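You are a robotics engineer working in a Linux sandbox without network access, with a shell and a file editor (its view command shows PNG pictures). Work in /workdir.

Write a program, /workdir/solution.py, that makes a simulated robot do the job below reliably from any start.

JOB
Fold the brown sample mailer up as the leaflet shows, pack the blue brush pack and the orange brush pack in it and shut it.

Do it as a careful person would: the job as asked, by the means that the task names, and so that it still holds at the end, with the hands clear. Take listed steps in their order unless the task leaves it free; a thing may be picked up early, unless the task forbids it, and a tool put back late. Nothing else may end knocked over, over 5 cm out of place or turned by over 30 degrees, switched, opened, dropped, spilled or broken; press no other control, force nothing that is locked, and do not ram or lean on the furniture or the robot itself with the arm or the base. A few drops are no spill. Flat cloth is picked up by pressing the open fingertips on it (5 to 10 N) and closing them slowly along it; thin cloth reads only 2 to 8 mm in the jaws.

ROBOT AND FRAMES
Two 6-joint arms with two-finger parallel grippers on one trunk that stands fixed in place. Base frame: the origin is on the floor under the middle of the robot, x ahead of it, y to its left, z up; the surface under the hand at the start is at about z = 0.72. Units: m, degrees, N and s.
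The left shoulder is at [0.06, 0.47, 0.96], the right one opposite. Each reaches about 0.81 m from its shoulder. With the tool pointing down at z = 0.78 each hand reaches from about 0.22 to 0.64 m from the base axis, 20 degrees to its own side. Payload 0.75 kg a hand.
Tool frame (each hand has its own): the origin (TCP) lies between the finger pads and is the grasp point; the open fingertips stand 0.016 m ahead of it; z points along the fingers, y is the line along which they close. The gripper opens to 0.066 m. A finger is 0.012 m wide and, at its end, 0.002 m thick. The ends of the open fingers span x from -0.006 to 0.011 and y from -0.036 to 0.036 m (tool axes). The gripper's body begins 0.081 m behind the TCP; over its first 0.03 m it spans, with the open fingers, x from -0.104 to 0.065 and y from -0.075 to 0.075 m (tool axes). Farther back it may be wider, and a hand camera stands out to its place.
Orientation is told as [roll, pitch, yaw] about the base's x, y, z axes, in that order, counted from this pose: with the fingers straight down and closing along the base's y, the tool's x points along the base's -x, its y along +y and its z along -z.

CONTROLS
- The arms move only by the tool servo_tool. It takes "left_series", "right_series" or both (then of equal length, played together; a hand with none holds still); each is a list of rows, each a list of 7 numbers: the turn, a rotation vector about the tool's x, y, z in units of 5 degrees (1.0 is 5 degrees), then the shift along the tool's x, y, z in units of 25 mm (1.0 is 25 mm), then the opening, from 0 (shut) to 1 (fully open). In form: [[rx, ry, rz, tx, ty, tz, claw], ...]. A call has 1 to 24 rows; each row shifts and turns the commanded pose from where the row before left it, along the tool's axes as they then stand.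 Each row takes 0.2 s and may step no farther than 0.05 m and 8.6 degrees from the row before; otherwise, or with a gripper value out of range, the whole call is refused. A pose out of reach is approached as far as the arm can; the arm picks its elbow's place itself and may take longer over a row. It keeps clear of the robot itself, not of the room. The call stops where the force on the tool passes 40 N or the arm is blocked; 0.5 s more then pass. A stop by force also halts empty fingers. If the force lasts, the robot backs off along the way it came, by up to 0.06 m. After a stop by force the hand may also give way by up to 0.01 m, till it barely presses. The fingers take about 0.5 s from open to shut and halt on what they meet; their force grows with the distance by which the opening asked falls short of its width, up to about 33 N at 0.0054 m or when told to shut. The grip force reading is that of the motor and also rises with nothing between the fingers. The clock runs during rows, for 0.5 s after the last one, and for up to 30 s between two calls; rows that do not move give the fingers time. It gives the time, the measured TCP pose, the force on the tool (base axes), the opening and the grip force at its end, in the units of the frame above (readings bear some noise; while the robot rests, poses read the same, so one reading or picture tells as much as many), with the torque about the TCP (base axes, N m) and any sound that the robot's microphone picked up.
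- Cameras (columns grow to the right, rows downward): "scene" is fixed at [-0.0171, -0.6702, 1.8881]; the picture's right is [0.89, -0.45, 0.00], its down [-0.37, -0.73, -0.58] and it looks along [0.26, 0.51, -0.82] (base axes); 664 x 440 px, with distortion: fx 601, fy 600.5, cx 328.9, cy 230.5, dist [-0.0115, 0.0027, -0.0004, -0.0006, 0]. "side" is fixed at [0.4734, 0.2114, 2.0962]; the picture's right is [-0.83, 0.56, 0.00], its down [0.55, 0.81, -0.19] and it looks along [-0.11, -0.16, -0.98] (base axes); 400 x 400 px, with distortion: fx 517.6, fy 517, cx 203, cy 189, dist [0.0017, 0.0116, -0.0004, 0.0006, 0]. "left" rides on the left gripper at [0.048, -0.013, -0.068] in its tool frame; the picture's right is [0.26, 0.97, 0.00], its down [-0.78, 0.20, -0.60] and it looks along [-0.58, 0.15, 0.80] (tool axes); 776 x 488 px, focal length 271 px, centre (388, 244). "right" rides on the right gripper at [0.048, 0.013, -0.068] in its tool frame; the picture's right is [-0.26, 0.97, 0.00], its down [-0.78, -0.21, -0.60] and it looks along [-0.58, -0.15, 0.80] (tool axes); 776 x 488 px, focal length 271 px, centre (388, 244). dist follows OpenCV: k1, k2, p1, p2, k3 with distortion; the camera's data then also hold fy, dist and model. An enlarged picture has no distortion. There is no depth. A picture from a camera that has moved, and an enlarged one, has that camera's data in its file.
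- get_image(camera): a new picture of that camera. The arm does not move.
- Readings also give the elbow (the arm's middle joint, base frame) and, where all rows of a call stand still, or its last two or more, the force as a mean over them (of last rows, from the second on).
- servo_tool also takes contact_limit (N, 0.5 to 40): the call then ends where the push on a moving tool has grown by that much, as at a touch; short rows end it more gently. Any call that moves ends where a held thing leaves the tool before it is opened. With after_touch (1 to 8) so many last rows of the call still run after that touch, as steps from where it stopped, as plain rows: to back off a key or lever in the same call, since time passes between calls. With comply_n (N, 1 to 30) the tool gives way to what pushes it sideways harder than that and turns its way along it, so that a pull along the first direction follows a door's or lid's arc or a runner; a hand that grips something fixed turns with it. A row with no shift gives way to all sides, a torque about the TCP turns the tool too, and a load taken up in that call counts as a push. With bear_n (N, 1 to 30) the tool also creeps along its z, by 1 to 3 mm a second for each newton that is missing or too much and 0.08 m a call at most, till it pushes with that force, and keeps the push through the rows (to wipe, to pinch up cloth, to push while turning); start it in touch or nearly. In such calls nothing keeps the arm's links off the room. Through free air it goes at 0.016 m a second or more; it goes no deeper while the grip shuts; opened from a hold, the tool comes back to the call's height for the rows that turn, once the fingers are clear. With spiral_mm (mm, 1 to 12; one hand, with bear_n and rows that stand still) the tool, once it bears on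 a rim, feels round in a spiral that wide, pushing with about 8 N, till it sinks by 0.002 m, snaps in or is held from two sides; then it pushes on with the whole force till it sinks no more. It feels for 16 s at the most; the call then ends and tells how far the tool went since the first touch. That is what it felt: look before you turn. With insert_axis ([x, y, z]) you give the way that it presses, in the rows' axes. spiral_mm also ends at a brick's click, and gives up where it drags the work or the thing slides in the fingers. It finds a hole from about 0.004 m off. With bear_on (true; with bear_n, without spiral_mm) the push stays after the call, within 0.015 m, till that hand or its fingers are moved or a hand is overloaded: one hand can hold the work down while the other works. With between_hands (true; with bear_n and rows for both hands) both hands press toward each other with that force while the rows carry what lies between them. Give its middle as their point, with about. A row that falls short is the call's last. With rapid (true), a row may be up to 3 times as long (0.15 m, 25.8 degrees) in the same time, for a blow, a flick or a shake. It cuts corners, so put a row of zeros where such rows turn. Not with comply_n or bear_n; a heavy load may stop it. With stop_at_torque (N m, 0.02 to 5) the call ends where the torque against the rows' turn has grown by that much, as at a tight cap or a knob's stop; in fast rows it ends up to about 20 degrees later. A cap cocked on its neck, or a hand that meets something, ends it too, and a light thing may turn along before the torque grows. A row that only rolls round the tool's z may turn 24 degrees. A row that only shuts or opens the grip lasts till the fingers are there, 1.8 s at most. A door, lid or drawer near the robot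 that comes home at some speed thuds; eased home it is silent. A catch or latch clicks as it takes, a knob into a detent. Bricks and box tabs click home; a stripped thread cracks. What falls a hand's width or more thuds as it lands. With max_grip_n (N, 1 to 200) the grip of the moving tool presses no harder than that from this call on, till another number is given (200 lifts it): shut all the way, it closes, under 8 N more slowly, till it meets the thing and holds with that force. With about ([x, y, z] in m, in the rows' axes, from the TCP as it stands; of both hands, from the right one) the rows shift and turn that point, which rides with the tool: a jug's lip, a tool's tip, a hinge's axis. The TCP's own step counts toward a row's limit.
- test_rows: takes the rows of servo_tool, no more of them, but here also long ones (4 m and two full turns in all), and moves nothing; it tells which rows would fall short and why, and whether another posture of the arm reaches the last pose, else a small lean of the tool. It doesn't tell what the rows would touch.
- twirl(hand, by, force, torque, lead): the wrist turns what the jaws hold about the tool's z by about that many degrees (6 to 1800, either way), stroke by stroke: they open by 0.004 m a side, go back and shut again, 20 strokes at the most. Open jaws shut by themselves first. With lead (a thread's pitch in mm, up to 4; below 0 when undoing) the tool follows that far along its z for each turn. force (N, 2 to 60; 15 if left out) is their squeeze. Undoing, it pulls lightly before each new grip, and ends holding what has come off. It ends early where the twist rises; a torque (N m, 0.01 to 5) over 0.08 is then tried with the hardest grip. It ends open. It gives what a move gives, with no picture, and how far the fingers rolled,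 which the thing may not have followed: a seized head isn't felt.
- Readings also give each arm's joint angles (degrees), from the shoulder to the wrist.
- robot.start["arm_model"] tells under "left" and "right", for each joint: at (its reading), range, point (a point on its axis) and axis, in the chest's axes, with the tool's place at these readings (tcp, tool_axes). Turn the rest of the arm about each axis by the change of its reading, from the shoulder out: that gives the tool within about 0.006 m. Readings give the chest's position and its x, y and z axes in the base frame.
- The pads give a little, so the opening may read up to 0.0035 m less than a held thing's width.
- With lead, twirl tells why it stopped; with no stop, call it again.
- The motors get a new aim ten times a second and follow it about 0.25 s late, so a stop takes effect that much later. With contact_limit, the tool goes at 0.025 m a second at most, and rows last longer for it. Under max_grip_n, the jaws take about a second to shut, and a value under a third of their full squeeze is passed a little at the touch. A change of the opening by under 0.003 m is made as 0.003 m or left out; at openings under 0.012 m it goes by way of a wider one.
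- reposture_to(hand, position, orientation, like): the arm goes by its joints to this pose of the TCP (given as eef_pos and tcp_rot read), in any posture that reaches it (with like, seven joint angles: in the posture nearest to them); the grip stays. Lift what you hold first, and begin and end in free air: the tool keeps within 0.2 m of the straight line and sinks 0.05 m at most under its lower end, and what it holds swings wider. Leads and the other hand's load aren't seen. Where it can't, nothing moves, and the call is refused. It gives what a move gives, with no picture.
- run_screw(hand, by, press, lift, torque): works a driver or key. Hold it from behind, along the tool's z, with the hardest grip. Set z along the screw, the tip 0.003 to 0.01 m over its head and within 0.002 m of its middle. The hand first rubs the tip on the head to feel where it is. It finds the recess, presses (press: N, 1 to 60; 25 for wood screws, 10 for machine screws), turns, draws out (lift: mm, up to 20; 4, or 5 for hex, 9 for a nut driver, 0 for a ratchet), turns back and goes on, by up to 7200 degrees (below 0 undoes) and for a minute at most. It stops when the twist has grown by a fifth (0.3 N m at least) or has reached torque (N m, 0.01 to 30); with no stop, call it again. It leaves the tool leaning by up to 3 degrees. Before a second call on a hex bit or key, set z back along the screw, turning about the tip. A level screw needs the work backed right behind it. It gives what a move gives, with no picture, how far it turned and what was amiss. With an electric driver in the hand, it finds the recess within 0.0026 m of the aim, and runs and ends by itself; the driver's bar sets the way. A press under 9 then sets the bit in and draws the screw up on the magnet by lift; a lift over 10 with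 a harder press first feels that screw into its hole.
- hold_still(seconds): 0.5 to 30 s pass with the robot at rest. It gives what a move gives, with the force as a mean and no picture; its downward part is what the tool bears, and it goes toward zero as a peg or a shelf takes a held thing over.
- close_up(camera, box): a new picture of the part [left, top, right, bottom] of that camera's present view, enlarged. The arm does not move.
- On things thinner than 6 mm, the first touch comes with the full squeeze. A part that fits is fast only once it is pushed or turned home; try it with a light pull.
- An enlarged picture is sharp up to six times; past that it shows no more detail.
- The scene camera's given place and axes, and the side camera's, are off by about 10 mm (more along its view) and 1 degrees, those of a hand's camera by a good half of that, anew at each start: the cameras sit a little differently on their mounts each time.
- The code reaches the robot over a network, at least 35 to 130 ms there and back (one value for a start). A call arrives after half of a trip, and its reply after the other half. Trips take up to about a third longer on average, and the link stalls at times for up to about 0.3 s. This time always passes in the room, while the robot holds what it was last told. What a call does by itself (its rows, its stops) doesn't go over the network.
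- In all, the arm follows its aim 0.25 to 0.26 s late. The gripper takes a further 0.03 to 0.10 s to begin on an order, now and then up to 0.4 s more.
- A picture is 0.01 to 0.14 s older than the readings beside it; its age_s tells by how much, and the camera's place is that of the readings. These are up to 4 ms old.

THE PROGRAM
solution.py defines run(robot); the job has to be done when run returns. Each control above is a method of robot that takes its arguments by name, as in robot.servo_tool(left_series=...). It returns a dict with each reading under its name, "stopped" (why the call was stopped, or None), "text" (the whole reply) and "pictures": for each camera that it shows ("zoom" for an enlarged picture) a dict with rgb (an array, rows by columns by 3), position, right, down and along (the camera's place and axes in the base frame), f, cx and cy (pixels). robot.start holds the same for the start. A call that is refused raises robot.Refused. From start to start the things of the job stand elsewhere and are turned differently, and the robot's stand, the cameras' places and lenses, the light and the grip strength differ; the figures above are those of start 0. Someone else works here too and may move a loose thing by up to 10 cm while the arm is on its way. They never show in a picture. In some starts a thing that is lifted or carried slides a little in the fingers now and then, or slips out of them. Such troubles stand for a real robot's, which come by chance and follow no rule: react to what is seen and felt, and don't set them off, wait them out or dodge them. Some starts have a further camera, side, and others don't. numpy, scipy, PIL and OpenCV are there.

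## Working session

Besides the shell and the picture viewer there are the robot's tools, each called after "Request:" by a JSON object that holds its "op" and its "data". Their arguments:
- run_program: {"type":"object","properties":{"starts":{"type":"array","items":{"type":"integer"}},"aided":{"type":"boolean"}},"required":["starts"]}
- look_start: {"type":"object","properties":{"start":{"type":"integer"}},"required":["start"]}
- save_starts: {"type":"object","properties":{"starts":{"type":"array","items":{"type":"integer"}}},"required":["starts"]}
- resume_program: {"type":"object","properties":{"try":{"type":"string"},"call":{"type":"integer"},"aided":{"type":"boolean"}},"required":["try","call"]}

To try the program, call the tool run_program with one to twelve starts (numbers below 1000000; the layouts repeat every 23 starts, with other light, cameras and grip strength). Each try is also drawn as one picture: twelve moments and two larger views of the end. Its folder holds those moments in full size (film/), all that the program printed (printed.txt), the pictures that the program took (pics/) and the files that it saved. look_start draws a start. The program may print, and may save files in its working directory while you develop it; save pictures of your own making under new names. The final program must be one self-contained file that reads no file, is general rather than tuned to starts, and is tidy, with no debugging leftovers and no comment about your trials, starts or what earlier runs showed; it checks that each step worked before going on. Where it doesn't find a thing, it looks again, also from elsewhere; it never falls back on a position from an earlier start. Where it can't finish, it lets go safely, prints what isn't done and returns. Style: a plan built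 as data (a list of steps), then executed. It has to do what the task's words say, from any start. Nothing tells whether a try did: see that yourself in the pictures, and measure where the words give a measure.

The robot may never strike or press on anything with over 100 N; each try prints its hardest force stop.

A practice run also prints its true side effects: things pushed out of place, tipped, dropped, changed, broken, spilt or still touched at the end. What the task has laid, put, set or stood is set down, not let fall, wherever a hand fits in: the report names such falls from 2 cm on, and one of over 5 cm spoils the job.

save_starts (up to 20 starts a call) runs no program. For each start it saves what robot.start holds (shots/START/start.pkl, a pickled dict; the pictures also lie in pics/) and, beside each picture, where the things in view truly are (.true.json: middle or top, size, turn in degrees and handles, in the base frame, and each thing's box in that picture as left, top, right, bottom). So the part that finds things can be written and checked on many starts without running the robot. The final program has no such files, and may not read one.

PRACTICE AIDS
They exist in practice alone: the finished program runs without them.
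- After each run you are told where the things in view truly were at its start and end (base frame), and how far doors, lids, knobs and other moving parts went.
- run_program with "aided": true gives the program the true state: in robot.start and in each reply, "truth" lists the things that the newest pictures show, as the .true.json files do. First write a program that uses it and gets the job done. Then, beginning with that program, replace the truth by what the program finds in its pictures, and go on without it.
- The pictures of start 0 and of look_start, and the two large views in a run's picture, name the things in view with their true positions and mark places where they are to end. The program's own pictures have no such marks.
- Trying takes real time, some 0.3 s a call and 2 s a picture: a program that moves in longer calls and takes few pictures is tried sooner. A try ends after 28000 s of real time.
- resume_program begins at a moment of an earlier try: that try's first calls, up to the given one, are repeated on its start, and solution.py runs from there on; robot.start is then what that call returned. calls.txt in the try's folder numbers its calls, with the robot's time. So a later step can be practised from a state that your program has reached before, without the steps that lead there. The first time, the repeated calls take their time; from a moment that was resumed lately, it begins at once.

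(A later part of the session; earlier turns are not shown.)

```bash
cd /workdir/dev; cat motion.py plan.py
```

```text
import re
SAG=np.array([0,0.2,0.13,0.3,0.3,0]); PLAY=np.array([0.19,0.45,0.1,0.22,0.27,0.22]); PLAY_LOAD=np.array([0,0.1,0.1,0,0,0])
KP=np.array([2.7,4.8,4.5,1.5,2.8,0.5])
MOUNT={'left':(np.array([0.0475,-0.0126,-0.0687]),ex([-0.5440,-0.4179,1.2643])),'right':(np.array([0.0475,0.0126,-0.0674]),ex([-0.4483,-0.5819,1.7593]))}
LOW,HIGH=np.array([-170,-100,25,-171,-101,-171]),np.array([170,67,170,170,123,171])
HANDS=('left','right'); SIDE={'left':1,'right':-1}; OTHER={'left':'right','right':'left'}; TABLE=0.72
OFFLINE=False
class Short(Exception): pass
def load(h,q,F):
    p,R,J=fk(h,q,True); p=p+R[:,2]*0.016
    return np.array([np.cross(ax,p-o)@F for o,ax in J])
def attitude(body,mount):
    z=-unit(body); x=-unit(mount-z*np.dot(mount,z)); return np.stack([x,np.cross(z,x),z],1)
class Arm:
    def __init__(s,h): s.h=h; s.cal=np.zeros(12); s.side=np.zeros(6); s.offset=np.array([0,0.15,-0.1,0,0,0]); s.bear=np.zeros(3)
    def read(s,r):
        h=s.h; s.rp,s.rR=np.array(r[h+'_eef_pos']),rpy2R(r[h+'_tcp_rot']); s.flip=r[h+'_joint angles'][5]<0; s.q=ik(h,s.rp,s.rR,s.flip)
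        s.width=r[h+'_grip_width']*1000; s.force=np.array(r[h+'_wrist_force']); s.torque=np.array(r[h+'_wrist_torque']); s.grip=r[h+'_gripper_force']
    @property
    def pose(s): return fk(s.h,s.q+s.cal[:6])
    def camera(s):
        p,R=s.pose; return R@ex(s.cal[6:9])@MOUNT[s.h][1],p+R@(MOUNT[s.h][0]+s.cal[9:12])
    def joints(s,p,R):
        q=ik(s.h,p,R,s.flip)
        if q is None: raise Short('%s out of reach'%s.h)
        q=q-s.cal[:6]
        if abs(q[4])<8 or (q<LOW).any() or (q>HIGH).any(): raise Short('%s joint limit %s'%(s.h,q.round()))
        return q
    def order(s,q):
        g=gravity(s.h,q); return q-SAG*g-s.offset+(PLAY+PLAY_LOAD*abs(g))*s.side+load(s.h,q,s.bear)/KP
class Rig:
    def __init__(s,robot):
        s.r=robot; s.arm={h:Arm(h) for h in HANDS}; s.T={}; s.n=0; s.take(robot.start)
        for a in s.arm.values(): a.claw=min(66,a.width); a.goal=a.pose; a.qg=a.q.copy(); a.cmd=(a.rp,a.rR); a.qc=a.q.copy()
    def take(s,r):
        s.last=r
        for a in s.arm.values(): a.read(r)
        s.upd(r); odd(r)
    def sync(s,h,p,R,flip=False):
        a=s.arm[h]; a.flip=flip; q=a.joints(p,R); a.side=np.zeros(6); a.bear=np.zeros(3); s.aim(h,a.order(q)); a.goal=(p,R); a.qg=q
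    def aim(s,h,q):
        a=s.arm[h]; p,R=fk(h,q); s.take(s.r.reposture_to(hand=h,position=p.tolist(),orientation=R2rpy(R).tolist(),like=[*q[:2],0,*q[2:]])); a.cmd=p,R; a.qc=q
    def send(s,orders,rest=2,resume=True,**kw):
        """orders: hand -> list of (joint order, opening), all of one length"""
        hands=list(orders); steps=list(zip(*orders.values())); steps+=steps[-1:]*rest; slipped=False
        while steps:
            ser={h:[] for h in hands}; owner=[]; cmd={h:s.arm[h].cmd for h in hands}
            for i,step in enumerate(steps):
                ends={h:fk(h,q) for h,(q,_) in zip(hands,step)}
                n=int(1+max(max(np.linalg.norm(p-cmd[h][0])/0.046,np.linalg.norm(rv(cmd[h][1].T@R))/0.143) for h,(p,R) in ends.items()))
                if len(owner)+n>24: break
                for h,(q,c) in zip(hands,step):
                    (p,R),(p1,R1)=cmd[h],ends[h]; turn=rv(R.T@R1)/n
                    for k in range(n):
                        ser[h].append(np.round([*np.degrees(turn)/5,*R.T@(p1-p)/n/0.025,np.clip(c/66,0,1)],7).tolist()); R=R@ex(turn)
                cmd=ends; owner+=[i]*n
            before={h:(a.rp,a.rR) for h,a in s.arm.items() if h not in hands}
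            s.take(s.r.servo_tool(**{h+'_series':v for h,v in ser.items()},**kw)); why=s.last['stopped']; done=owner[-1]
            if why:
                row=re.search(r'row (\d+)',why); done=owner[min(int(row[1]),len(owner))-1] if row else done
            for h,(q,c) in zip(hands,steps[done]): a=s.arm[h]; a.cmd=cmd[h]; a.claw=c; a.qc=q
            if why and 'held thing left' in why:
                slipped=True; steps=steps[done:]*resume
                for h,pose in before.items(): a=s.arm[h]; a.cmd=pose; s.send({h:[(a.qc,a.claw)]},rest=0)
                for h in hands: s.aim(h,s.arm[h].qc)
            elif why or 'out of reach' in s.last['text']: raise Short(why)
            else: steps=steps[done+1:]
        return slipped
    def move(s,step=0.01,ang=4,joint=False,free=False,soft=0.1,kw={},**paths):
        tracks={h:[] for h in paths}; at={h:(*s.arm[h].goal,s.arm[h].claw,s.arm[h].qg) for h in paths}
        for i in range(max(map(len,paths.values()))):
            to={h:w[min(i,len(w)-1)] for h,w in paths.items()}; to={h:(*w,s.arm[h].joints(*w[:2])) for h,w in to.items()}
            n=int(1+max(max(np.linalg.norm(p1-p)/step,np.degrees(np.linalg.norm(rv(R.T@R1)))/ang,abs(c1-c)/2000/step,abs(q1-q).max()/(ang if joint else 10)) for (p,R,c,q),(p1,R1,c1,q1) in zip(at.values(),to.values())))
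            for h in paths:
                (p,R,c,q),(p1,R1,c1,q1)=at[h],to[h]; d=rv(R.T@R1)
                tracks[h]+=[(q+(q1-q)*u if joint else s.arm[h].joints(p+(p1-p)*u,R@ex(d*u)),c+(c1-c)*u) for u in np.arange(1,n+1)/n]
            at=to
        orders={h:[] for h in paths}
        for h in paths:
            a=s.arm[h]; was=a.qg if a.bear.any() else a.q; a.goal=at[h][:2]; a.qg=at[h][3]
            for q,c in tracks[h]:
                a.side=np.clip(a.side+(q-was)/soft,-1,1); was=q; orders[h].append((a.order(q),c))
        s.send(orders,**kw)
        if free:
            for h in paths: a=s.arm[h]; a.offset+=0.3*np.clip(a.q-a.qg,-0.4,0.4)*(abs(a.side)>0.99)
    def here(s,h,shift=(0,0,0),back=0,width=None):
        a=s.arm[h]; p,R=a.goal; return p+(s.M@shift-R[:,2]*back)/1000,R,a.claw if width is None else width
    def settle(s,*hands,tol=0.001,tries=4):
        for _ in range(tries):
            todo={h:[s.here(h)] for h in hands if np.linalg.norm(s.arm[h].pose[0]-s.arm[h].goal[0])>tol}
            if not todo: break
            s.move(free=True,**todo)
    def press(s,tries=5,**forces):
        """lean on what the fingertips meet, with about this force (base axes)"""
        for _ in range(tries):
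            orders={}; was={h:s.arm[h].pose[0] for h in forces}
            for h,F in forces.items():
                a=s.arm[h]; a.bear=np.array(F,float); a.side=np.clip(load(h,a.q,a.bear)/0.4,-1,1); orders[h]=[(a.order(a.q),a.claw)]
            s.send(orders)
            for h in list(forces):
                a=s.arm[h]; a.goal=a.pose; a.qg=a.q.copy()
                if (a.pose[0]-was[h])@unit(forces[h])<0.0006: del forces[h]
            if not forces: break
    def ease(s,h,bear,width,rows=6,share=0.5,**kw):
        """gently take the weight off fingertips that stand on something"""
        a=s.arm[h]; a.goal=a.pose; a.qg=a.q.copy(); a.bear=np.array(bear,float); a.side=share*np.clip(load(h,a.q,UPWARD*5)/0.4,-1,1); dq=a.order(a.q)-a.qc
        s.send({h:[(a.qc+dq*k/rows,width) for k in range(1,rows+1)]},**kw)
    def finger(s,h,way):
        """where the tip of the finger on that side is (mm, mailer frame)"""
        a=s.arm[h]; p,R=a.pose; return (p+R@[0.004,np.sign(R[:,1]@s.M@way)*a.width/2000,0.016]-s.c)@s.M*1000
    def jaws(s,h,width,force=200): a=s.arm[h]; s.send({h:[(a.qc,width)]},max_grip_n=force)
    def wait(s,t): s.take(s.r.hold_still(seconds=t))
    def tip(s,P,body,mount,width=0,finger=None):
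        R=s.M@attitude(body,np.array(mount,float)); side=0 if finger is None else np.sign(R[:,1]@s.M@finger)
        return s.c+(s.M@P-R@[4,side*width/2,16])/1000,R,width
    def on(s,panel,angles,P,body,mount,width=0,finger=None):
        Rs,ts=panel_frames(angles); R,t=Rs[NAMES.index(panel)],ts[NAMES.index(panel)]
        return s.tip(R@P+t*1000,R@body,R@mount,width,None if finger is None else R@finger)
    # ---- development aids
    def upd(s,r):
        for t in r.get('truth') or []: s.T[t['name'].replace('brown sample mailer','').strip()]=t
    def look(s):
        m=s.T['']; s.M=ex([0,0,np.radians(m['yaw']+90)]); s.c=np.array(m['centre'][:2]+[TABLE])
        s.ang={k:s.T[v]['now'] if v in s.T else 0 for k,v in LONG.items()}
    def tipnow(s,h):
        a=s.arm[h]; p,R=a.pose; return ((p+R@np.array([0.004,0,0.016])-s.c)@s.M*1000).round(0).astype(int)
    def st(s,h): a=s.arm[h]; return '%s%s F%s w%.0f'%(h[0],s.tipnow(h),(a.force@s.M).round(0).astype(int),a.width)
    def angles(s):
        m=s.T['']; A={k:s.T[v]['now'] for k,v in LONG.items() if v in s.T}; old=getattr(s,'told',{}); ch={k:v for k,v in A.items() if abs(v-old.get(k,0))>0.9}; s.told={**old,**ch}
        return ' '.join('%s=%.0f'%kv for kv in ch.items())+' |m %s %.0f t%d'%(((np.array(m['centre'])-s.c)@s.M*1000).round().astype(int)[:2],(m['yaw']+90-np.degrees(rv(s.M)[2])+180)%360-180,m['tilt'])
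    def note(s,tag,*hands,**view):
        print(tag,*[s.st(h) for h in hands],s.angles(),s.r.report() if OFFLINE else '')
        if view and OFFLINE: s.r.view(tag,**view)
    def shot(s,tag,cam='scene',half=0.2,at=(0,0,60)):
        if OFFLINE: return
        if cam in('scene','side'):
            s.r.start['pictures']=s.r.start.get('pictures') or {}
            if cam not in s.r.start['pictures']: s.r.start['pictures'][cam]=s.r.get_image(camera=cam)['pictures'][cam]
            r=zoom_at(s.r,cam,s.c+s.M@at/1000,half)
        else: r=s.r.get_image(camera=cam)
        s.upd(r); pic=r['pictures'].get('zoom') or r['pictures'][cam]; s.n+=1
        Image.fromarray(pic['rgb']).save('v%02d_%s.jpg'%(s.n,tag),quality=88)
LONG={'front':'front wall','back':'back wall','lid':'lid','tuck':'tuck flap'}
for n,s in (('L','left'),('R','right')):
    for k,v in dict(fear='front ear',bear='back ear',wing='lid wing',outer='outer wall',top='wall top',inner='inner wall').items(): LONG[k+n]=s+' '+v
sin=lambda a:np.sin(np.radians(a)); cos=lambda a:np.cos(np.radians(a))
UPWARD=np.array([0,0,1.])
from scipy.ndimage import distance_transform_edt
from scipy.spatial import cKDTree
OUTSIDE=np.array([distance_transform_edt(m==0) for m in MASKS],np.float32)
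def edges(*spans,step=14):
    G=np.stack(np.meshgrid(*[np.linspace(a,b,max(2,int((b-a)/step)+1)) for a,b in spans],indexing='ij'),-1); k=np.zeros(G.shape[:3],int)
    k[[0,-1]]+=1; k[:,[0,-1]]+=1; k[:,:,[0,-1]]+=1; return G[k>=2]
def hand_points(h,width=0):
    y=-13*SIDE[h]; P=[edges((-30,30),(-76,76),(-100,-70)),edges((-104,-30),(-24,24),(-135,-81)),edges((30,66),(y-14,y+14),(-95,-72)),edges((-30,30),(-40,40),(-280,-130),step=30)]
    for t in np.arange(78,21,-8):
        x0,x1,y=[np.interp(t,[0,20,56,66],v) for v in ((-1,-9,-24,-28),(9,16,30,34),(2,10.6,26,26))]; P.insert(0,[(x,s*(y+width/2),16-t) for x in (x0,4,x1) for s in (1,-1)])
    return np.vstack(P)
def clearance(P,angles,pushed=(),nearest=24,spare=5):
    """how far sets of points (mm, mailer frame) keep from the raised panels, and how deep they reach through the pushed one"""
    Rs,ts=panel_frames(angles); d=P[...,2].copy(); through=np.zeros(len(P))
    for n,R,t,out in zip(NAMES,Rs,ts*1000,OUTSIDE):
        if R[2,2]>0.99 and t[2]<8 and n not in pushed: continue
        q=(P-t)@R; u=q[...,:2]+[130,240]; c=np.clip(u,0,[419,479]); beside=out[c[...,0].astype(int),c[...,1].astype(int)]+np.abs(u-c).sum(-1)
        if n in pushed: through=np.maximum(through,np.where((beside<2)&(q[...,2]<12),q[...,2]+2,0).max(1))
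        else: d=np.minimum(d,np.hypot(beside,q[...,2])+np.where(np.arange(P.shape[1])<nearest,spare,0))
    return d.min(-1),np.maximum(through,0)
def ikv(h,p,R,flip):
    sg=SIDE[h]; w=p-HAND*R[:,:,2]-[.06,.47*sg,.96]
    az=np.arctan2(w[:,1],w[:,0]); r=np.hypot(w[:,0],w[:,1]); c=(r*r+w[:,2]**2-UP*UP-FORE*FORE)/(2*UP*FORE); e=np.arccos(np.clip(c,-1,1)); a=np.arctan2(r,w[:,2])-np.arctan2(FORE*np.sin(e),UP+FORE*np.cos(e))
    Q=Rot.from_euler('ZY',np.stack([az,a+e],1)).as_matrix().transpose(0,2,1)@R
    q6=np.arccos(np.clip(Q[:,2,2],-1,1)); q5=np.arctan2(Q[:,1,2],Q[:,0,2]); q7=np.arctan2(Q[:,2,1],-Q[:,2,0])
    if flip: q5,q6,q7=q5-np.sign(q5)*np.pi,-q6,q7-np.sign(q7)*np.pi
    return np.degrees(np.stack([-sg*az,a,e,-sg*q5,q6,-q7*sg],1))+[0,-BEND,BEND,0,0,0]
def room(b,h,p,R,flip):
    """joint angles for poses, and how many degrees they have to spare"""
    q=ikv(h,p,R,flip)-b.arm[h].cal[:6]; B=p[:,None]+BODY@R.transpose(0,2,1)
    return q,np.minimum.reduce([(q-LOW).min(1),(HIGH-q).min(1),abs(q[:,4])-12,300*np.maximum(B[...,0]-0.175,B[...,2]-0.85).min(1)])
def tilted(t,az): return ex(np.radians(t)*np.array([-sin(az),cos(az),0]))
ATTITUDES=np.array([tilted(t,az)@attitude(UPWARD,np.array([cos(r),sin(r),0])) for t in range(0,66,8) for az in np.linspace(0,360,int(30*sin(t))+1,endpoint=False) for r in range(0,360,20)])
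def steer(b,h,stations,keep=400):
    """for each station (poses, opening, angles, pushed panel, dislike) pick the pose that keeps the hand clear and the joints free"""
    p,R=b.arm[OTHER[h]].goal; other=cKDTree(((p-b.c)*1000+hand_points(OTHER[h],b.arm[OTHER[h]].claw)@R.T)@b.M); plans=[]
    for flip in (False,True):
        trail=[]
        for p,R,width,angles,pushed,dislike in stations:
            q,spare=room(b,h,p,R,flip); i=np.nonzero(spare>0)[0]
            if not len(i): break
            P=((p[i,None]-b.c)*1000+hand_points(h,width)@R[i].transpose(0,2,1))@b.M; gap,through=clearance(P,{**b.ang,**angles},pushed)
            apart=other.query(P[:,::3],distance_upper_bound=60)[0].min(1)
            cost=(np.maximum(16-gap,0)/3)**2+(through/2)**2+(np.maximum(45-apart,0)/5)**2+(np.maximum(12-spare[i],0)/4)**2+(dislike+np.zeros(len(p)))[i]
            if trail:
                links=total[:,None]+(((last[:,None]-q[i][None]).astype(np.float32)/20)**2).sum(-1); came=links.argmin(0); cost=cost+links.min(0)
            else: came=i*0
            k=np.argsort(cost)[:keep]; total,last=cost[k],q[i[k]]; trail.append((i[k],came[k],gap[k]))
        else:
            j=0; way=[]; gaps=[]
            for (i,came,gap),st in zip(trail[::-1],stations[::-1]): way.insert(0,(st[0][i[j]],st[1][i[j]],st[2])); gaps.insert(0,int(gap[j])); j=came[j]
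            plans.append((total[0]+3*(flip!=b.arm[h].flip),flip,way,gaps))
    if not plans: raise Short('no way for the %s hand'%h)
    cost,flip,way,gaps=min(plans,key=lambda x:x[0])
    print('   steer %.0f'%cost,flip,gaps,*['(%.0f,%.0f,%.0f)'%(np.degrees(np.arccos(-R[2,2])),np.degrees(np.arctan2(-R[1,2],-R[0,2])),np.degrees(np.arctan2(-R[1,0],-R[0,0]))) for R in [b.M.T@w[1] for w in way[::3]]])
    return way,flip
def poke(b,P,angles,pushed,dislike=0):
    """a station for the shut fingertips at P, in any attitude"""
    R=b.M@ATTITUDES; return b.c+(b.M@P-R@[4,0,16])/1000,R,0,angles,pushed,dislike
def point(panel,angles,P):
    Rs,ts=panel_frames(angles); i=NAMES.index(panel); return Rs[i]@P+ts[i]*1000
def leaned(b,P,body,across,width,angles,pushed=(),most=40,dislike=0):
    """a station for the finger on the side 'across' at P; the hand may lean about the line along which it closes"""
    across=unit(across); leans=np.arange(-most,most+1,8); side=np.cross(body,across)
    ws=[b.tip(P,ex(across*np.radians(t))@body,ex(across*np.radians(t))@side*m,width,across) for t in leans for m in (1,-1)]
    return np.array([w[0] for w in ws]),np.array([w[1] for w in ws]),width,angles,pushed,np.repeat((leans/25)**2,2)+dislike
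```

```bash
cd /workdir/dev; cat steps.py rem.py go.py drv.py all.sh
```

```text
HOME={'left':np.array([5,-15,105.]),'right':np.array([30,-5,95.])}
def radial(h,p): return unit([p[0]-0.06,p[1]-0.47*SIDE[h],0])
def home(b,*hands):
    b.move(joint=True,step=0.04,ang=7,**{h:[(*fk(h,np.r_[HOME[h],b.arm[h].qg[3:]]+b.arm[h].cal[:6]),b.arm[h].claw)] for h in hands})
def turn_wrist(b,h,w,flip):
    home(b,h); q=ikv(h,w[0][None],w[1][None],flip)[0]; q=np.clip(np.r_[HOME[h],q[3:]],LOW+6,HIGH-6); q[4]=np.copysign(max(abs(q[4]),20),q[4]); b.sync(h,*fk(h,q+b.arm[h].cal[:6]),flip)
BODY=np.array([(x,y,-70) for x in (-30,30) for y in (-76,76)]+[(-104,y,-85) for y in (-24,24)]+[(66,y,-72) for y in (-27,27)]+[(x,y,-130) for x in (-35,35) for y in (-40,40)])/1000
def margin(h,p,R):
    q=ik(h,p,R); B=p+BODY@R.T
    return -99 if q is None else min(*(q-LOW),*(HIGH-q),q[4]-10,300*np.maximum(B[:,0]-0.175,B[:,2]-0.87).min())
SPOTS={'left':[(15,125,9),(85,65,9),(-20,200,9)],'right':[(0,-208,9),(15,-130,9),(85,-70,9)]}
def leaning(b,h,spots,way):
    """the spot and the most upright way in which the shut fingertips can follow the mailer"""
    options=[]
    for i,P in enumerate(np.array(spots,float)):
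        out=radial(h,b.c+b.M@P/1000)@b.M
        for t in range(-15,54,4):
            p,R,_=w=b.tip(P,UPWARD*cos(t)-out*sin(t),out)
            spare=min(margin(h,p+shift_of(b,P,pose),R) for pose in [pose_of(b)]+way[2::3]); options.append((min(spare,6)-0.03*abs(t)-i,spare,P,w))
    _,spare,P,w=max(options,key=lambda o:o[0])
    return (P,w) if spare>0 else None
def shift_of(b,P,pose): return np.array([*pose[:2],TABLE])-b.c+(ex([0,0,pose[2]])-b.M)@P/1000
def approach(b,rise=90,back=0,flip=False,**goals):
    up={h:(w[0]-w[1][:,2]*back/1000+UPWARD*rise/1000,w[1],w[2]) for h,w in goals.items()}
    for h,w in up.items():
        if b.arm[h].flip!=flip: turn_wrist(b,h,w,flip)
    b.move(joint=True,step=0.04,ang=7,free=True,**{h:[w] for h,w in up.items()})
    b.move(step=0.02,free=True,**{h:[(w[0]-w[1][:,2]*back/1000,w[1],w[2])]*(back>0)+[w] for h,w in goals.items()})
def leave(b,*hands,rise=90,back=0):
    for h in hands: b.arm[h].bear=np.zeros(3)
    b.move(step=0.02,**{h:[b.here(h,back=back)]*(back>0)+[b.here(h,(0,0,rise),back)] for h in hands})
def outline(angles,below=0.035):
    Rs,ts=panel_frames(angles); P=np.einsum('nij,nj->ni',Rs[S_PANEL],S_POINT)+ts[S_PANEL]
    return P[(S_HINGE<0)&(P[:,2]<below),:2]
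def placed(P,pose): return P@ex([0,0,pose[2]])[:2,:2].T+pose[:2]
def pose_of(b): return np.array([*b.c[:2],rv(b.M)[2]])
def set_pose(b,pose): b.c=np.array([*pose[:2],TABLE]); b.M=ex([0,0,pose[2]])
def tray_gap(b,P):
    q=(P-b.tray[:2])@ex([0,0,b.tray[2]])[:2,:2]
    return np.linalg.norm(np.maximum(abs(q)-[0.085,0.095],0),axis=1).min()
def find_place(b,P,best,scale,front=0.1):
    """the clear place for an outline that is nearest to the best one, and a way there"""
    start=pose_of(b); floor=np.array(PANELS['floor'][3])/1000; gap=min(0.015,tray_gap(b,placed(P,start))-0.002)
    grid=np.stack(np.meshgrid(np.arange(0.29,0.47,0.005),np.arange(-0.04,0.36,0.01),np.arange(-40,21,2)),-1).reshape(-1,3)
    for goal in grid[np.argsort((((grid-best)/scale)**2).sum(1))]*[1,1,np.pi/180]:
        Q=placed(P,goal)
        if min(Q[:,0].min(),goal[0]-front*np.cos(goal[2]))>0.178 and Q[:,0].max()<b.span[1]+0.003 and placed(floor,goal)[:,0].min()>b.span[0]-0.015 and tray_gap(b,Q)>0.016 and tray_gap(b,placed(P*0.5,goal))>0: break
    for y in np.arange(goal[1],0.4,0.01):
        via=np.array([goal[0],y,goal[2]])
        if all(tray_gap(b,placed(P,start+(via-start)*u))>gap for u in np.linspace(0,1,15)): break
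    return [p+(q-p)*u for p,q in ((start,via),(via,goal)) for u in np.arange(1,7)/6 if np.abs(q-p).max()>1e-3]
def carry(b,h,way):
    p,R=b.arm[h].goal; p,R=(p-b.c)@b.M,b.M.T@R; turns=[ex([0,0,w[2]]) for w in way]
    b.norec=True
    if way: b.move(step=0.015,ang=3,**{h:[(np.array([*w[:2],TABLE])+M@p,M@R,0) for w,M in zip(way,turns)]}); set_pose(b,way[-1])
    b.norec=False; b.note('carried to %s'%(pose_of(b)*[1,1,57.3]).round(3),h)
def survey(b):
    b.look(); t=b.T['black sample tray']; b.tray=np.array([*t['centre'][:2],np.radians(t['yaw'])])
    x=placed(outline({}),pose_of(b))[:,0]; b.span=x.min(),x.max()
    for h in HANDS: b.sync(h,*fk(h,np.r_[HOME[h],0,90,45]))
def slide(b,way,grips):
    """press on the flat blank with the fingertips and lead it along"""
    hold(b,7,**{h:w for h,(_,w) in grips.items()})
    for i in range(0,len(way),3):
        if i: b.press(tries=1,**{h:(0,0,-7) for h in grips})
        b.move(step=0.008,**{h:[(b.arm[h].goal[0]+shift_of(b,P,w),b.arm[h].goal[1],0) for w in way[i:i+3]] for h,(P,_) in grips.items()}); set_pose(b,way[i+2])
    b.note('dragged %s'%(pose_of(b)*[1,1,57.3]).round(3),*grips)
    leave(b,*grips,rise=60); b.look()
def drag(b):
    for attempt in range(3):
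        way=find_place(b,outline({}),(0.36,0.15,-12),(0.015,0.03,10),0.172); grips={h:leaning(b,h,SPOTS[h],way) for h in HANDS}
        if all(grips.values()): return slide(b,way,grips)
        way=find_place(b,outline({}),(0.36,0.15,np.degrees(pose_of(b)[2])),(0.03,0.03,0.1)); slide(b,way,{'left':leaning(b,'left',[(15,0,9)],way)})
def hold(b,force,rise=90,**goals):
    approach(b,rise,**goals); b.settle(*goals,tol=0.002)
    b.move(step=0.003,**{h:[b.here(h,(0,0,-4))] for h in goals}); b.press(**{h:(0,0,-force) for h in goals})
def lever(b,h,panel,hinge,out,length,top=44):
    """stand one fingertip behind a flat panel's hinge, squeeze its free edge with the other and roll the hand"""
    hinge,out=np.array([*hinge,0.]),np.array([*out,0.]); r=max(-2.5,length+3-66); wide=min(66,length+4-r); lean=-np.degrees(2.5/wide)
    def at(a,w,z=0): return leaned(b,hinge+out*r+UPWARD*(2.7+2*sin(max(a,0))+z),UPWARD*cos(a)-out*sin(a),-out*cos(a)-UPWARD*sin(a),w,{},most=0 if a<1 else 8)
    def st(tag): b.note('%s %s %s'%(tag,(b.finger(h,-out)-hinge).round(1),(b.finger(h,out)-hinge).round(1)),h)
    way,flip=steer(b,h,[at(lean,wide,4),at(lean,wide,-0.5)]+[at(a,length-r-1) for a in np.linspace(0,top,5)[1:]])
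    approach(b,rise=60,flip=flip,**{h:way[0]}); b.settle(h); b.move(step=0.002,**{h:way[1:2]})
    b.press(tries=1,**{h:(0,0,-12)}); st('pressed'); b.jaws(h,0,9); st('bite')
    b.move(step=0.004,ang=2,kw={'resume':False},**{h:[(p,R,0) for p,R,_ in way[2:]]}); st('rolled')
    a=b.arm[h]; a.goal=a.pose; a.qg=a.q.copy(); a.bear=np.zeros(3); a.claw=max(0,a.width-2)
    b.move(**{h:[b.here(h,(0,0,2)),b.here(h,(0,0,5)),b.here(h,(0,0,9),0,a.claw+9),b.here(h,(0,0,14),8,66),b.here(h,(0,0,18),22,66)]}); b.note('let go',h)
def stand_up(b,h,hinge,out,length,mount):
    """sweep a lifted panel upright with the outer finger and take hold of it"""
    hinge,out=np.array([*hinge,0.]),np.array([*out,0.])
    at=lambda r,z,w=66:b.tip(hinge+out*r+UPWARD*z,out*sin(6)+UPWARD*cos(6),mount,w,out)
    b.move(step=0.015,ang=6,**{h:[at(length+6,45),at(length+6,9)]}); b.note('under',h)
    b.move(step=0.006,**{h:[at(length*cos(a),z,w) for a,z,w in ((18,9,66),(30,17,66),(45,29,56),(60,38,40),(72,42,24))]+[at(44*cos(84)+1.4,44,2.7)]})
    b.jaws(h,0); b.note('pinched',h,az=90,el=10)
def front_wall(b):
    h='left'; Y=45
    lever(b,h,'front',(-51.5,0),(-1,0),53.5); b.move(step=0.02,ang=6,**{h:[b.tip((-87,Y,55),(-0.1,0,1),(0,1,0),66)]}); b.look(); assert b.ang['front']>12; hold(b,14,right=b.tip((22,-55,9),(-0.12,-0.6,0.79),(0.6,1,0))); stand_up(b,h,(-51.5,Y),(-1,0),62.4,(0,1,0))
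    leave(b,'right',rise=80,back=90); b.arm[h].bear=np.array([0,0,-1.])
    carry(b,h,find_place(b,outline({'front':85}),(0.335,0.18,-2),(0.02,0.03,4),0.145)); b.arm[h].bear=np.array([0,0,-4.])
    roll=lambda a:b.on('front',{'front':a},(-95.5,Y,0),(-1,0,0),(0,1,0))
    b.move(**{h:[roll(a) for a in np.linspace(84,142,7)[1:]]}); b.note('over',h,az=90,el=10); b.wait(4)
    b.move(**{h:[roll(a) for a in np.linspace(142,85,7)[1:]]}); b.arm[h].bear=np.zeros(3); b.jaws(h,40); b.note('off',h)
    leave(b,h,rise=90); b.look(); assert b.ang['front']>70
def back_wall(b):
    name='back'; e=1; ear='bearL'; h='left'; out=(e,0,0); under=(0,0,-1)
    hold(b,12,right=b.tip((20,-203,9),(0.2,-0.55,0.8),(0,1,0)))
    lever(b,h,ear,(80,90),(0,1),48); leave(b,h,rise=100)
    fork=lambda a,d,z,up,w=66,th=0:b.on(ear,{name:th,ear:a},(e*97,90+d,z),(e*sin(15),cos(15)*cos(up),cos(15)*sin(up)),out,w,under)
    b.look(); approach(b,flip=True,**{h:fork(15,68,-9,28)}); b.settle(h); b.note('before',h)
    b.move(step=0.006,**{h:[fork(18,36,-6,26),fork(32,34,-3,14),fork(46,30,-1.5,0),fork(46,16,-1.5,0),fork(46,16,-1.5,0,14)]})
    b.jaws(h,0,28); b.note('ear gripped',h)
    b.arm[h].bear=np.array([0,0,-2.])
    roll=lambda th:b.on(ear,{name:th,ear:np.interp(th,[0,45,85],[46,33,0])},(e*97,106,0),(e*sin(15),cos(15),0),out)
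    b.move(**{h:[roll(th) for th in np.linspace(0,104,15)[1:]]}); b.note('roll',h)
    b.wait(2); b.move(**{h:[roll(th) for th in (90,80,70,60)]}); b.arm[h].bear=np.zeros(3); b.jaws(h,40); b.note('rest',h)
    b.look()
    deep=lambda th,y=81,w=0:b.on(name,{name:th},(e*105,y,0),(e*sin(25),cos(25),0),out,w)
    th=b.ang[name]; b.move(**{h:[deep(th,110,40),deep(th,81,40)]}); b.jaws(h,0); b.note('wall gripped',h); b.arm[h].bear=np.array([0,0,-2.])
    b.move(**{h:[deep(t) for t in np.linspace(th,120,9)[1:]]}); b.note('roll',h,az=90,el=30)
    def push(th,r,u):
        lag=u*(th-112); n=np.array([-e*sin(lag),0,-cos(lag)]); rad=np.array([e*cos(lag),0,-sin(lag)])
        return b.on(name,{name:th},(e*(51.5+r),81,-1.35),rad*sin(25+5*u)+np.array([0,cos(25),0])+n*0.15*u,rad,3+u*47,under)
    b.move(step=0.003,**{h:[push(122,53,0.5),push(124,52,1)]}); b.note('open',h,az=90,el=5)
    b.move(step=0.004,**{h:[push(130,49,1),push(136,47,1),push(141,46,1)]}); b.note('push',h)
    b.press(**{h:b.M@[-4,0,-11]}); b.note('pressed',h,az=90,el=5); b.wait(4); b.arm[h].bear=np.zeros(3)
    back=lambda th:b.on(name,{name:th},(e*98,81,-1.35),(e*sin(25),cos(25),-0.1),out,50,under)
    b.arm[h].claw=55; b.move(**{h:[w[:2]+(55,) for w in (push(126,46,1),back(112),back(100),back(88),back(75))]}); b.note('off',h)
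    leave(b,h,back=80); leave(b,'right'); b.note('done',h,az=200); b.look(); assert b.ang['back']>70
def take_front(b,h):
    """hold the mailer by its front wall"""
    s=SIDE[h]; lean=28 if h=='right' else 8
    grip=lambda a,w:b.on('front',{'front':a},(-95.5,s*58,0),(-cos(lean),s*sin(lean),0),(0,1,0),w)
    approach(b,rise=60,back=30,**{h:grip(b.ang['front'],30)}); b.jaws(h,0); b.note('front gripped',h)
    b.arm[h].bear=np.array([0,0,-2.]); b.move(**{h:[grip(88,0)]})
def bear_down(b,h,force=10): b.arm[h].bear=np.array([0,0,-force]); b.move(**{h:[b.here(h)]})
def let_go(b,h): b.arm[h].bear=np.zeros(3); b.move(**{h:[b.here(h,width=30)]}); leave(b,h,back=40,rise=80); home(b,h)
def shift(b,h,best,scale):
    bear_down(b,h,1); carry(b,h,find_place(b,outline(b.ang),best,scale,0.14)); bear_down(b,h); b.look()
def to_place3(b): home(b,'right'); take_front(b,'left'); shift(b,'left',(0.34,0.12,0),(0.03,0.03,8))
def ear(b,h,name):
    s=SIDE[h]; e=1 if name=='back' else -1; panel=name[0]+'ear'+h[0].upper(); start=b.ang[panel]
    def at(a,gap=0,rise=0):
        A={name:np.interp(a,[0,60],[b.ang[name],88]),panel:a}
        return poke(b,point(panel,A,(e*71.5,s*129,-4.5-gap))+UPWARD*rise,A,[panel])
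    way,flip=steer(b,h,[at(start,8)]+[at(a) for a in np.linspace(start,146,9)]+[at(a) for a in (120,98,80)]+[at(80,14)])
    approach(b,rise=55,back=45,flip=flip,**{h:way[0]}); b.note('start',h)
    b.move(step=0.012,ang=6,**{h:way[1:10]}); b.note('ear in',h,az=90*s,el=50,half=0.17); b.wait(3)
    b.move(step=0.02,ang=7,**{h:way[10:]}); leave(b,h,back=45,rise=55); b.note('ear done',h); b.look()
def swap(b,h): let_go(b,OTHER[h]); b.look(); take_front(b,h); bear_down(b,h); b.look()
def lift_inner(b,h):
    s=SIDE[h]; lever(b,h,'inner'+h[0].upper(),(-24,s*163),(0,s),61.8,top=36); leave(b,h,rise=40); b.look()
def side(b,h):
    s=SIDE[h]; X=-12; n=h[0].upper(); chain=[k+n for k in ('outer','top','inner')]; a=b.ang[chain[2]]
    def under(panel,r,gap,*angles):
        A=dict(zip(chain,angles)); P=point(chain[panel],A,(X,s*r,-1.35-gap)); P[2]=max(P[2],7)
        return poke(b,P,A,chain)
    def pinch(T,d,low):
        A=dict(zip(chain,(90,T/2,T/2))); P=point(chain[2],A,(X,s*(163+d),-1.35)); across=P-[X,s*94.5,low]
        return leaned(b,P,unit(np.cross([-s,0,0],across)),across,np.linalg.norm(across),A,chain)
    lift=[under(2,238,12,0,0,a),under(2,214,2,0,0,a+6),under(2,215,1,14,4,a+8),under(2,217,1,28,10,a+10),under(2,219,1,44,18,a+12)]
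    again=[under(2,219,10,26,11,a+4),under(2,200,24,20,8,a),under(2,168,16,20,8,a)]
    up=[under(0,151,1,k,12,a+4) for k in (24,45,68,91)]
    roll=[pinch(*w) for w in ((30,18,62),(60,27,52),(90,31,44),(105,32,41),(120,32,40),(135,32,38),(150,32,36),(165,32,34),(178,32,32.3))]
    way,flip=steer(b,h,lift+again+up+roll)
    approach(b,rise=55,back=10,flip=flip,**{h:way[0]})
    for i,k in ((1,2),(2,5),(5,8),(8,9),(9,12),(12,13),(13,15),(15,17),(17,19),(19,21)):
        b.move(step=0.008,**{h:way[i:k]}); b.note('roll%d'%k,h,az=180,el=3,at=(0,s*80,60),half=0.16)
    b.jaws(h,0,20); b.wait(2); b.note('pinched',h); b.jaws(h,26); leave(b,h,back=50,rise=50); b.note('side done',h,az=200); b.look()
STEPS=[(survey,),(drag,),(front_wall,),(back_wall,),(to_place3,),(ear,'right','back'),(ear,'right','front'),(swap,'right'),(ear,'left','back'),(ear,'left','front'),(lift_inner,'left'),(side,'left'),(swap,'left'),(lift_inner,'right'),(side,'right')]
class Counted:
    def __init__(s,r,n): s.__dict__.update(r=r,n=n)
    def __getattr__(s,k):
        v=getattr(s.r,k)
        if k in('start','Refused'): return v
        def f(**kw): s.n+=1; return v(**kw)
        return f
def run(robot):
    import base64,traceback
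    r=Counted(robot,0); b=Rig(r)
    if STATE:
        n,d,arms=pickle.loads(base64.b64decode(STATE)); r.n=n; b.__dict__.update(d)
        for h in HANDS: b.arm[h].__dict__.update(arms[h])
        b.take(robot.start)
    else:
        for h in HANDS: b.arm[h].cal=np.array(CALS[START,h]); b.arm[h].goal=b.arm[h].pose
    try:
        for i in range(FROM,min(TO,len(STEPS))):
            st=STEPS[i]; print('==',i,st[0].__name__,*st[1:],b.last['clock'],r.n); st[0](b,*st[1:])
            if i>=SHOT: b.shot('s%d'%i,half=0.2)
            pickle.dump((r.n,{k:v for k,v in b.__dict__.items() if k not in('r','arm','last')},{h:b.arm[h].__dict__ for h in HANDS}),open('st%d.pkl'%(i+1),'wb'))
    except Exception as e:
        print(traceback.format_exc(limit=-3)); b.note('fail',*HANDS); b.shot('fail')
"""go.py start|rundir from to [shot-from] [extra files]: build solution.py for a remote test"""
import sys,base64,pickle,glob
w,a,z=sys.argv[1],int(sys.argv[2]),int(sys.argv[3]); shot=int(sys.argv[4]) if len(sys.argv)>4 else a; st=''; start=w
if a:
    d=glob.glob(f'/workdir/runs/{w}*')[0]; f=glob.glob(f'{d}/**/st{a}.pkl',recursive=True)[0]; raw=open(f,'rb').read(); st=base64.b64encode(raw).decode(); start=d.split('start')[-1]; print('resume',d,'call',pickle.loads(raw)[0])
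src=''.join(open(f'/workdir/dev/{f}.py').read()+'\n' for f in ['lib0','kin','model','cals','motion','plan','steps']+sys.argv[5:]+['rem'])
open('/workdir/solution.py','w').write(src+f'STATE={st!r}; FROM={a}; TO={z}; SHOT={shot}; START={int("".join(c for c in start if c.isdigit()))}\n')
import sys,os,traceback
import sim
for _f in ('lib0','kin','model','motion','plan','steps'): exec(compile(open(f'/workdir/dev/{_f}.py').read(),_f,'exec'))
OFFLINE=True
if os.environ.get('X'): exec(compile(open('/workdir/dev/'+os.environ['X']+'.py').read(),'x','exec'))
n,a,z=map(int,sys.argv[1:4]); kw=eval('dict(%s)'%(sys.argv[4] if len(sys.argv)>4 else ''))
r=sim.Robot(n,**kw); b=Rig(r); os.makedirs('/tmp/ck',exist_ok=True)
if a:
    st,d=pickle.load(open(f'/tmp/ck/{n}_{a}.pkl','rb')); r.restore(st); b.__dict__.update(d)
REC=[]; _j=Arm.joints
def _rec(a,p,R):
    if hasattr(b,'c') and not getattr(b,'norec',False) and np.linalg.norm(p[:2]-b.c[:2])<0.3 and p[2]<0.96: REC.append((a.h,(p-b.c)@b.M,b.M.T@R,a.flip))
    return _j(a,p,R)
Arm.joints=_rec
try:
    for i in range(a,min(z,len(STEPS))):
        print('==',i,STEPS[i][0].__name__,*STEPS[i][1:],'t=%.0f calls=%d'%(r.d.time,r.calls)); STEPS[i][0](b,*STEPS[i][1:])
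        pickle.dump(REC,open(f'/tmp/ck/rec{i}.pkl','wb')); REC=[]
        pickle.dump((r.state(),{k:v for k,v in b.__dict__.items() if k!='r'}),open(f'/tmp/ck/{n}_{i+1}.pkl','wb'))
except Exception: print(traceback.format_exc(limit=-4)); b.note('fail',*HANDS,az=200)
if r.frames: r.frames=r.frames[-16:]; r.sheet()
#!/bin/bash
# all.sh from to "grep pattern" kw layouts...
a=$1; z=$2; pat=$3; kw=$4; shift 4; mkdir -p /tmp/out
printf '%s\n' "$@" | OMP_NUM_THREADS=1 xargs -P2 -I{} sh -c "python3 drv.py {} $a $z '$kw' > /tmp/out/{}.txt 2>&1"
for n in "$@"; do grep -E "^($pat|fail|Short|Runt|.*Error)" /tmp/out/$n.txt | sed "s/^/$n: /" | cut -c1-${W:-130}; done
```

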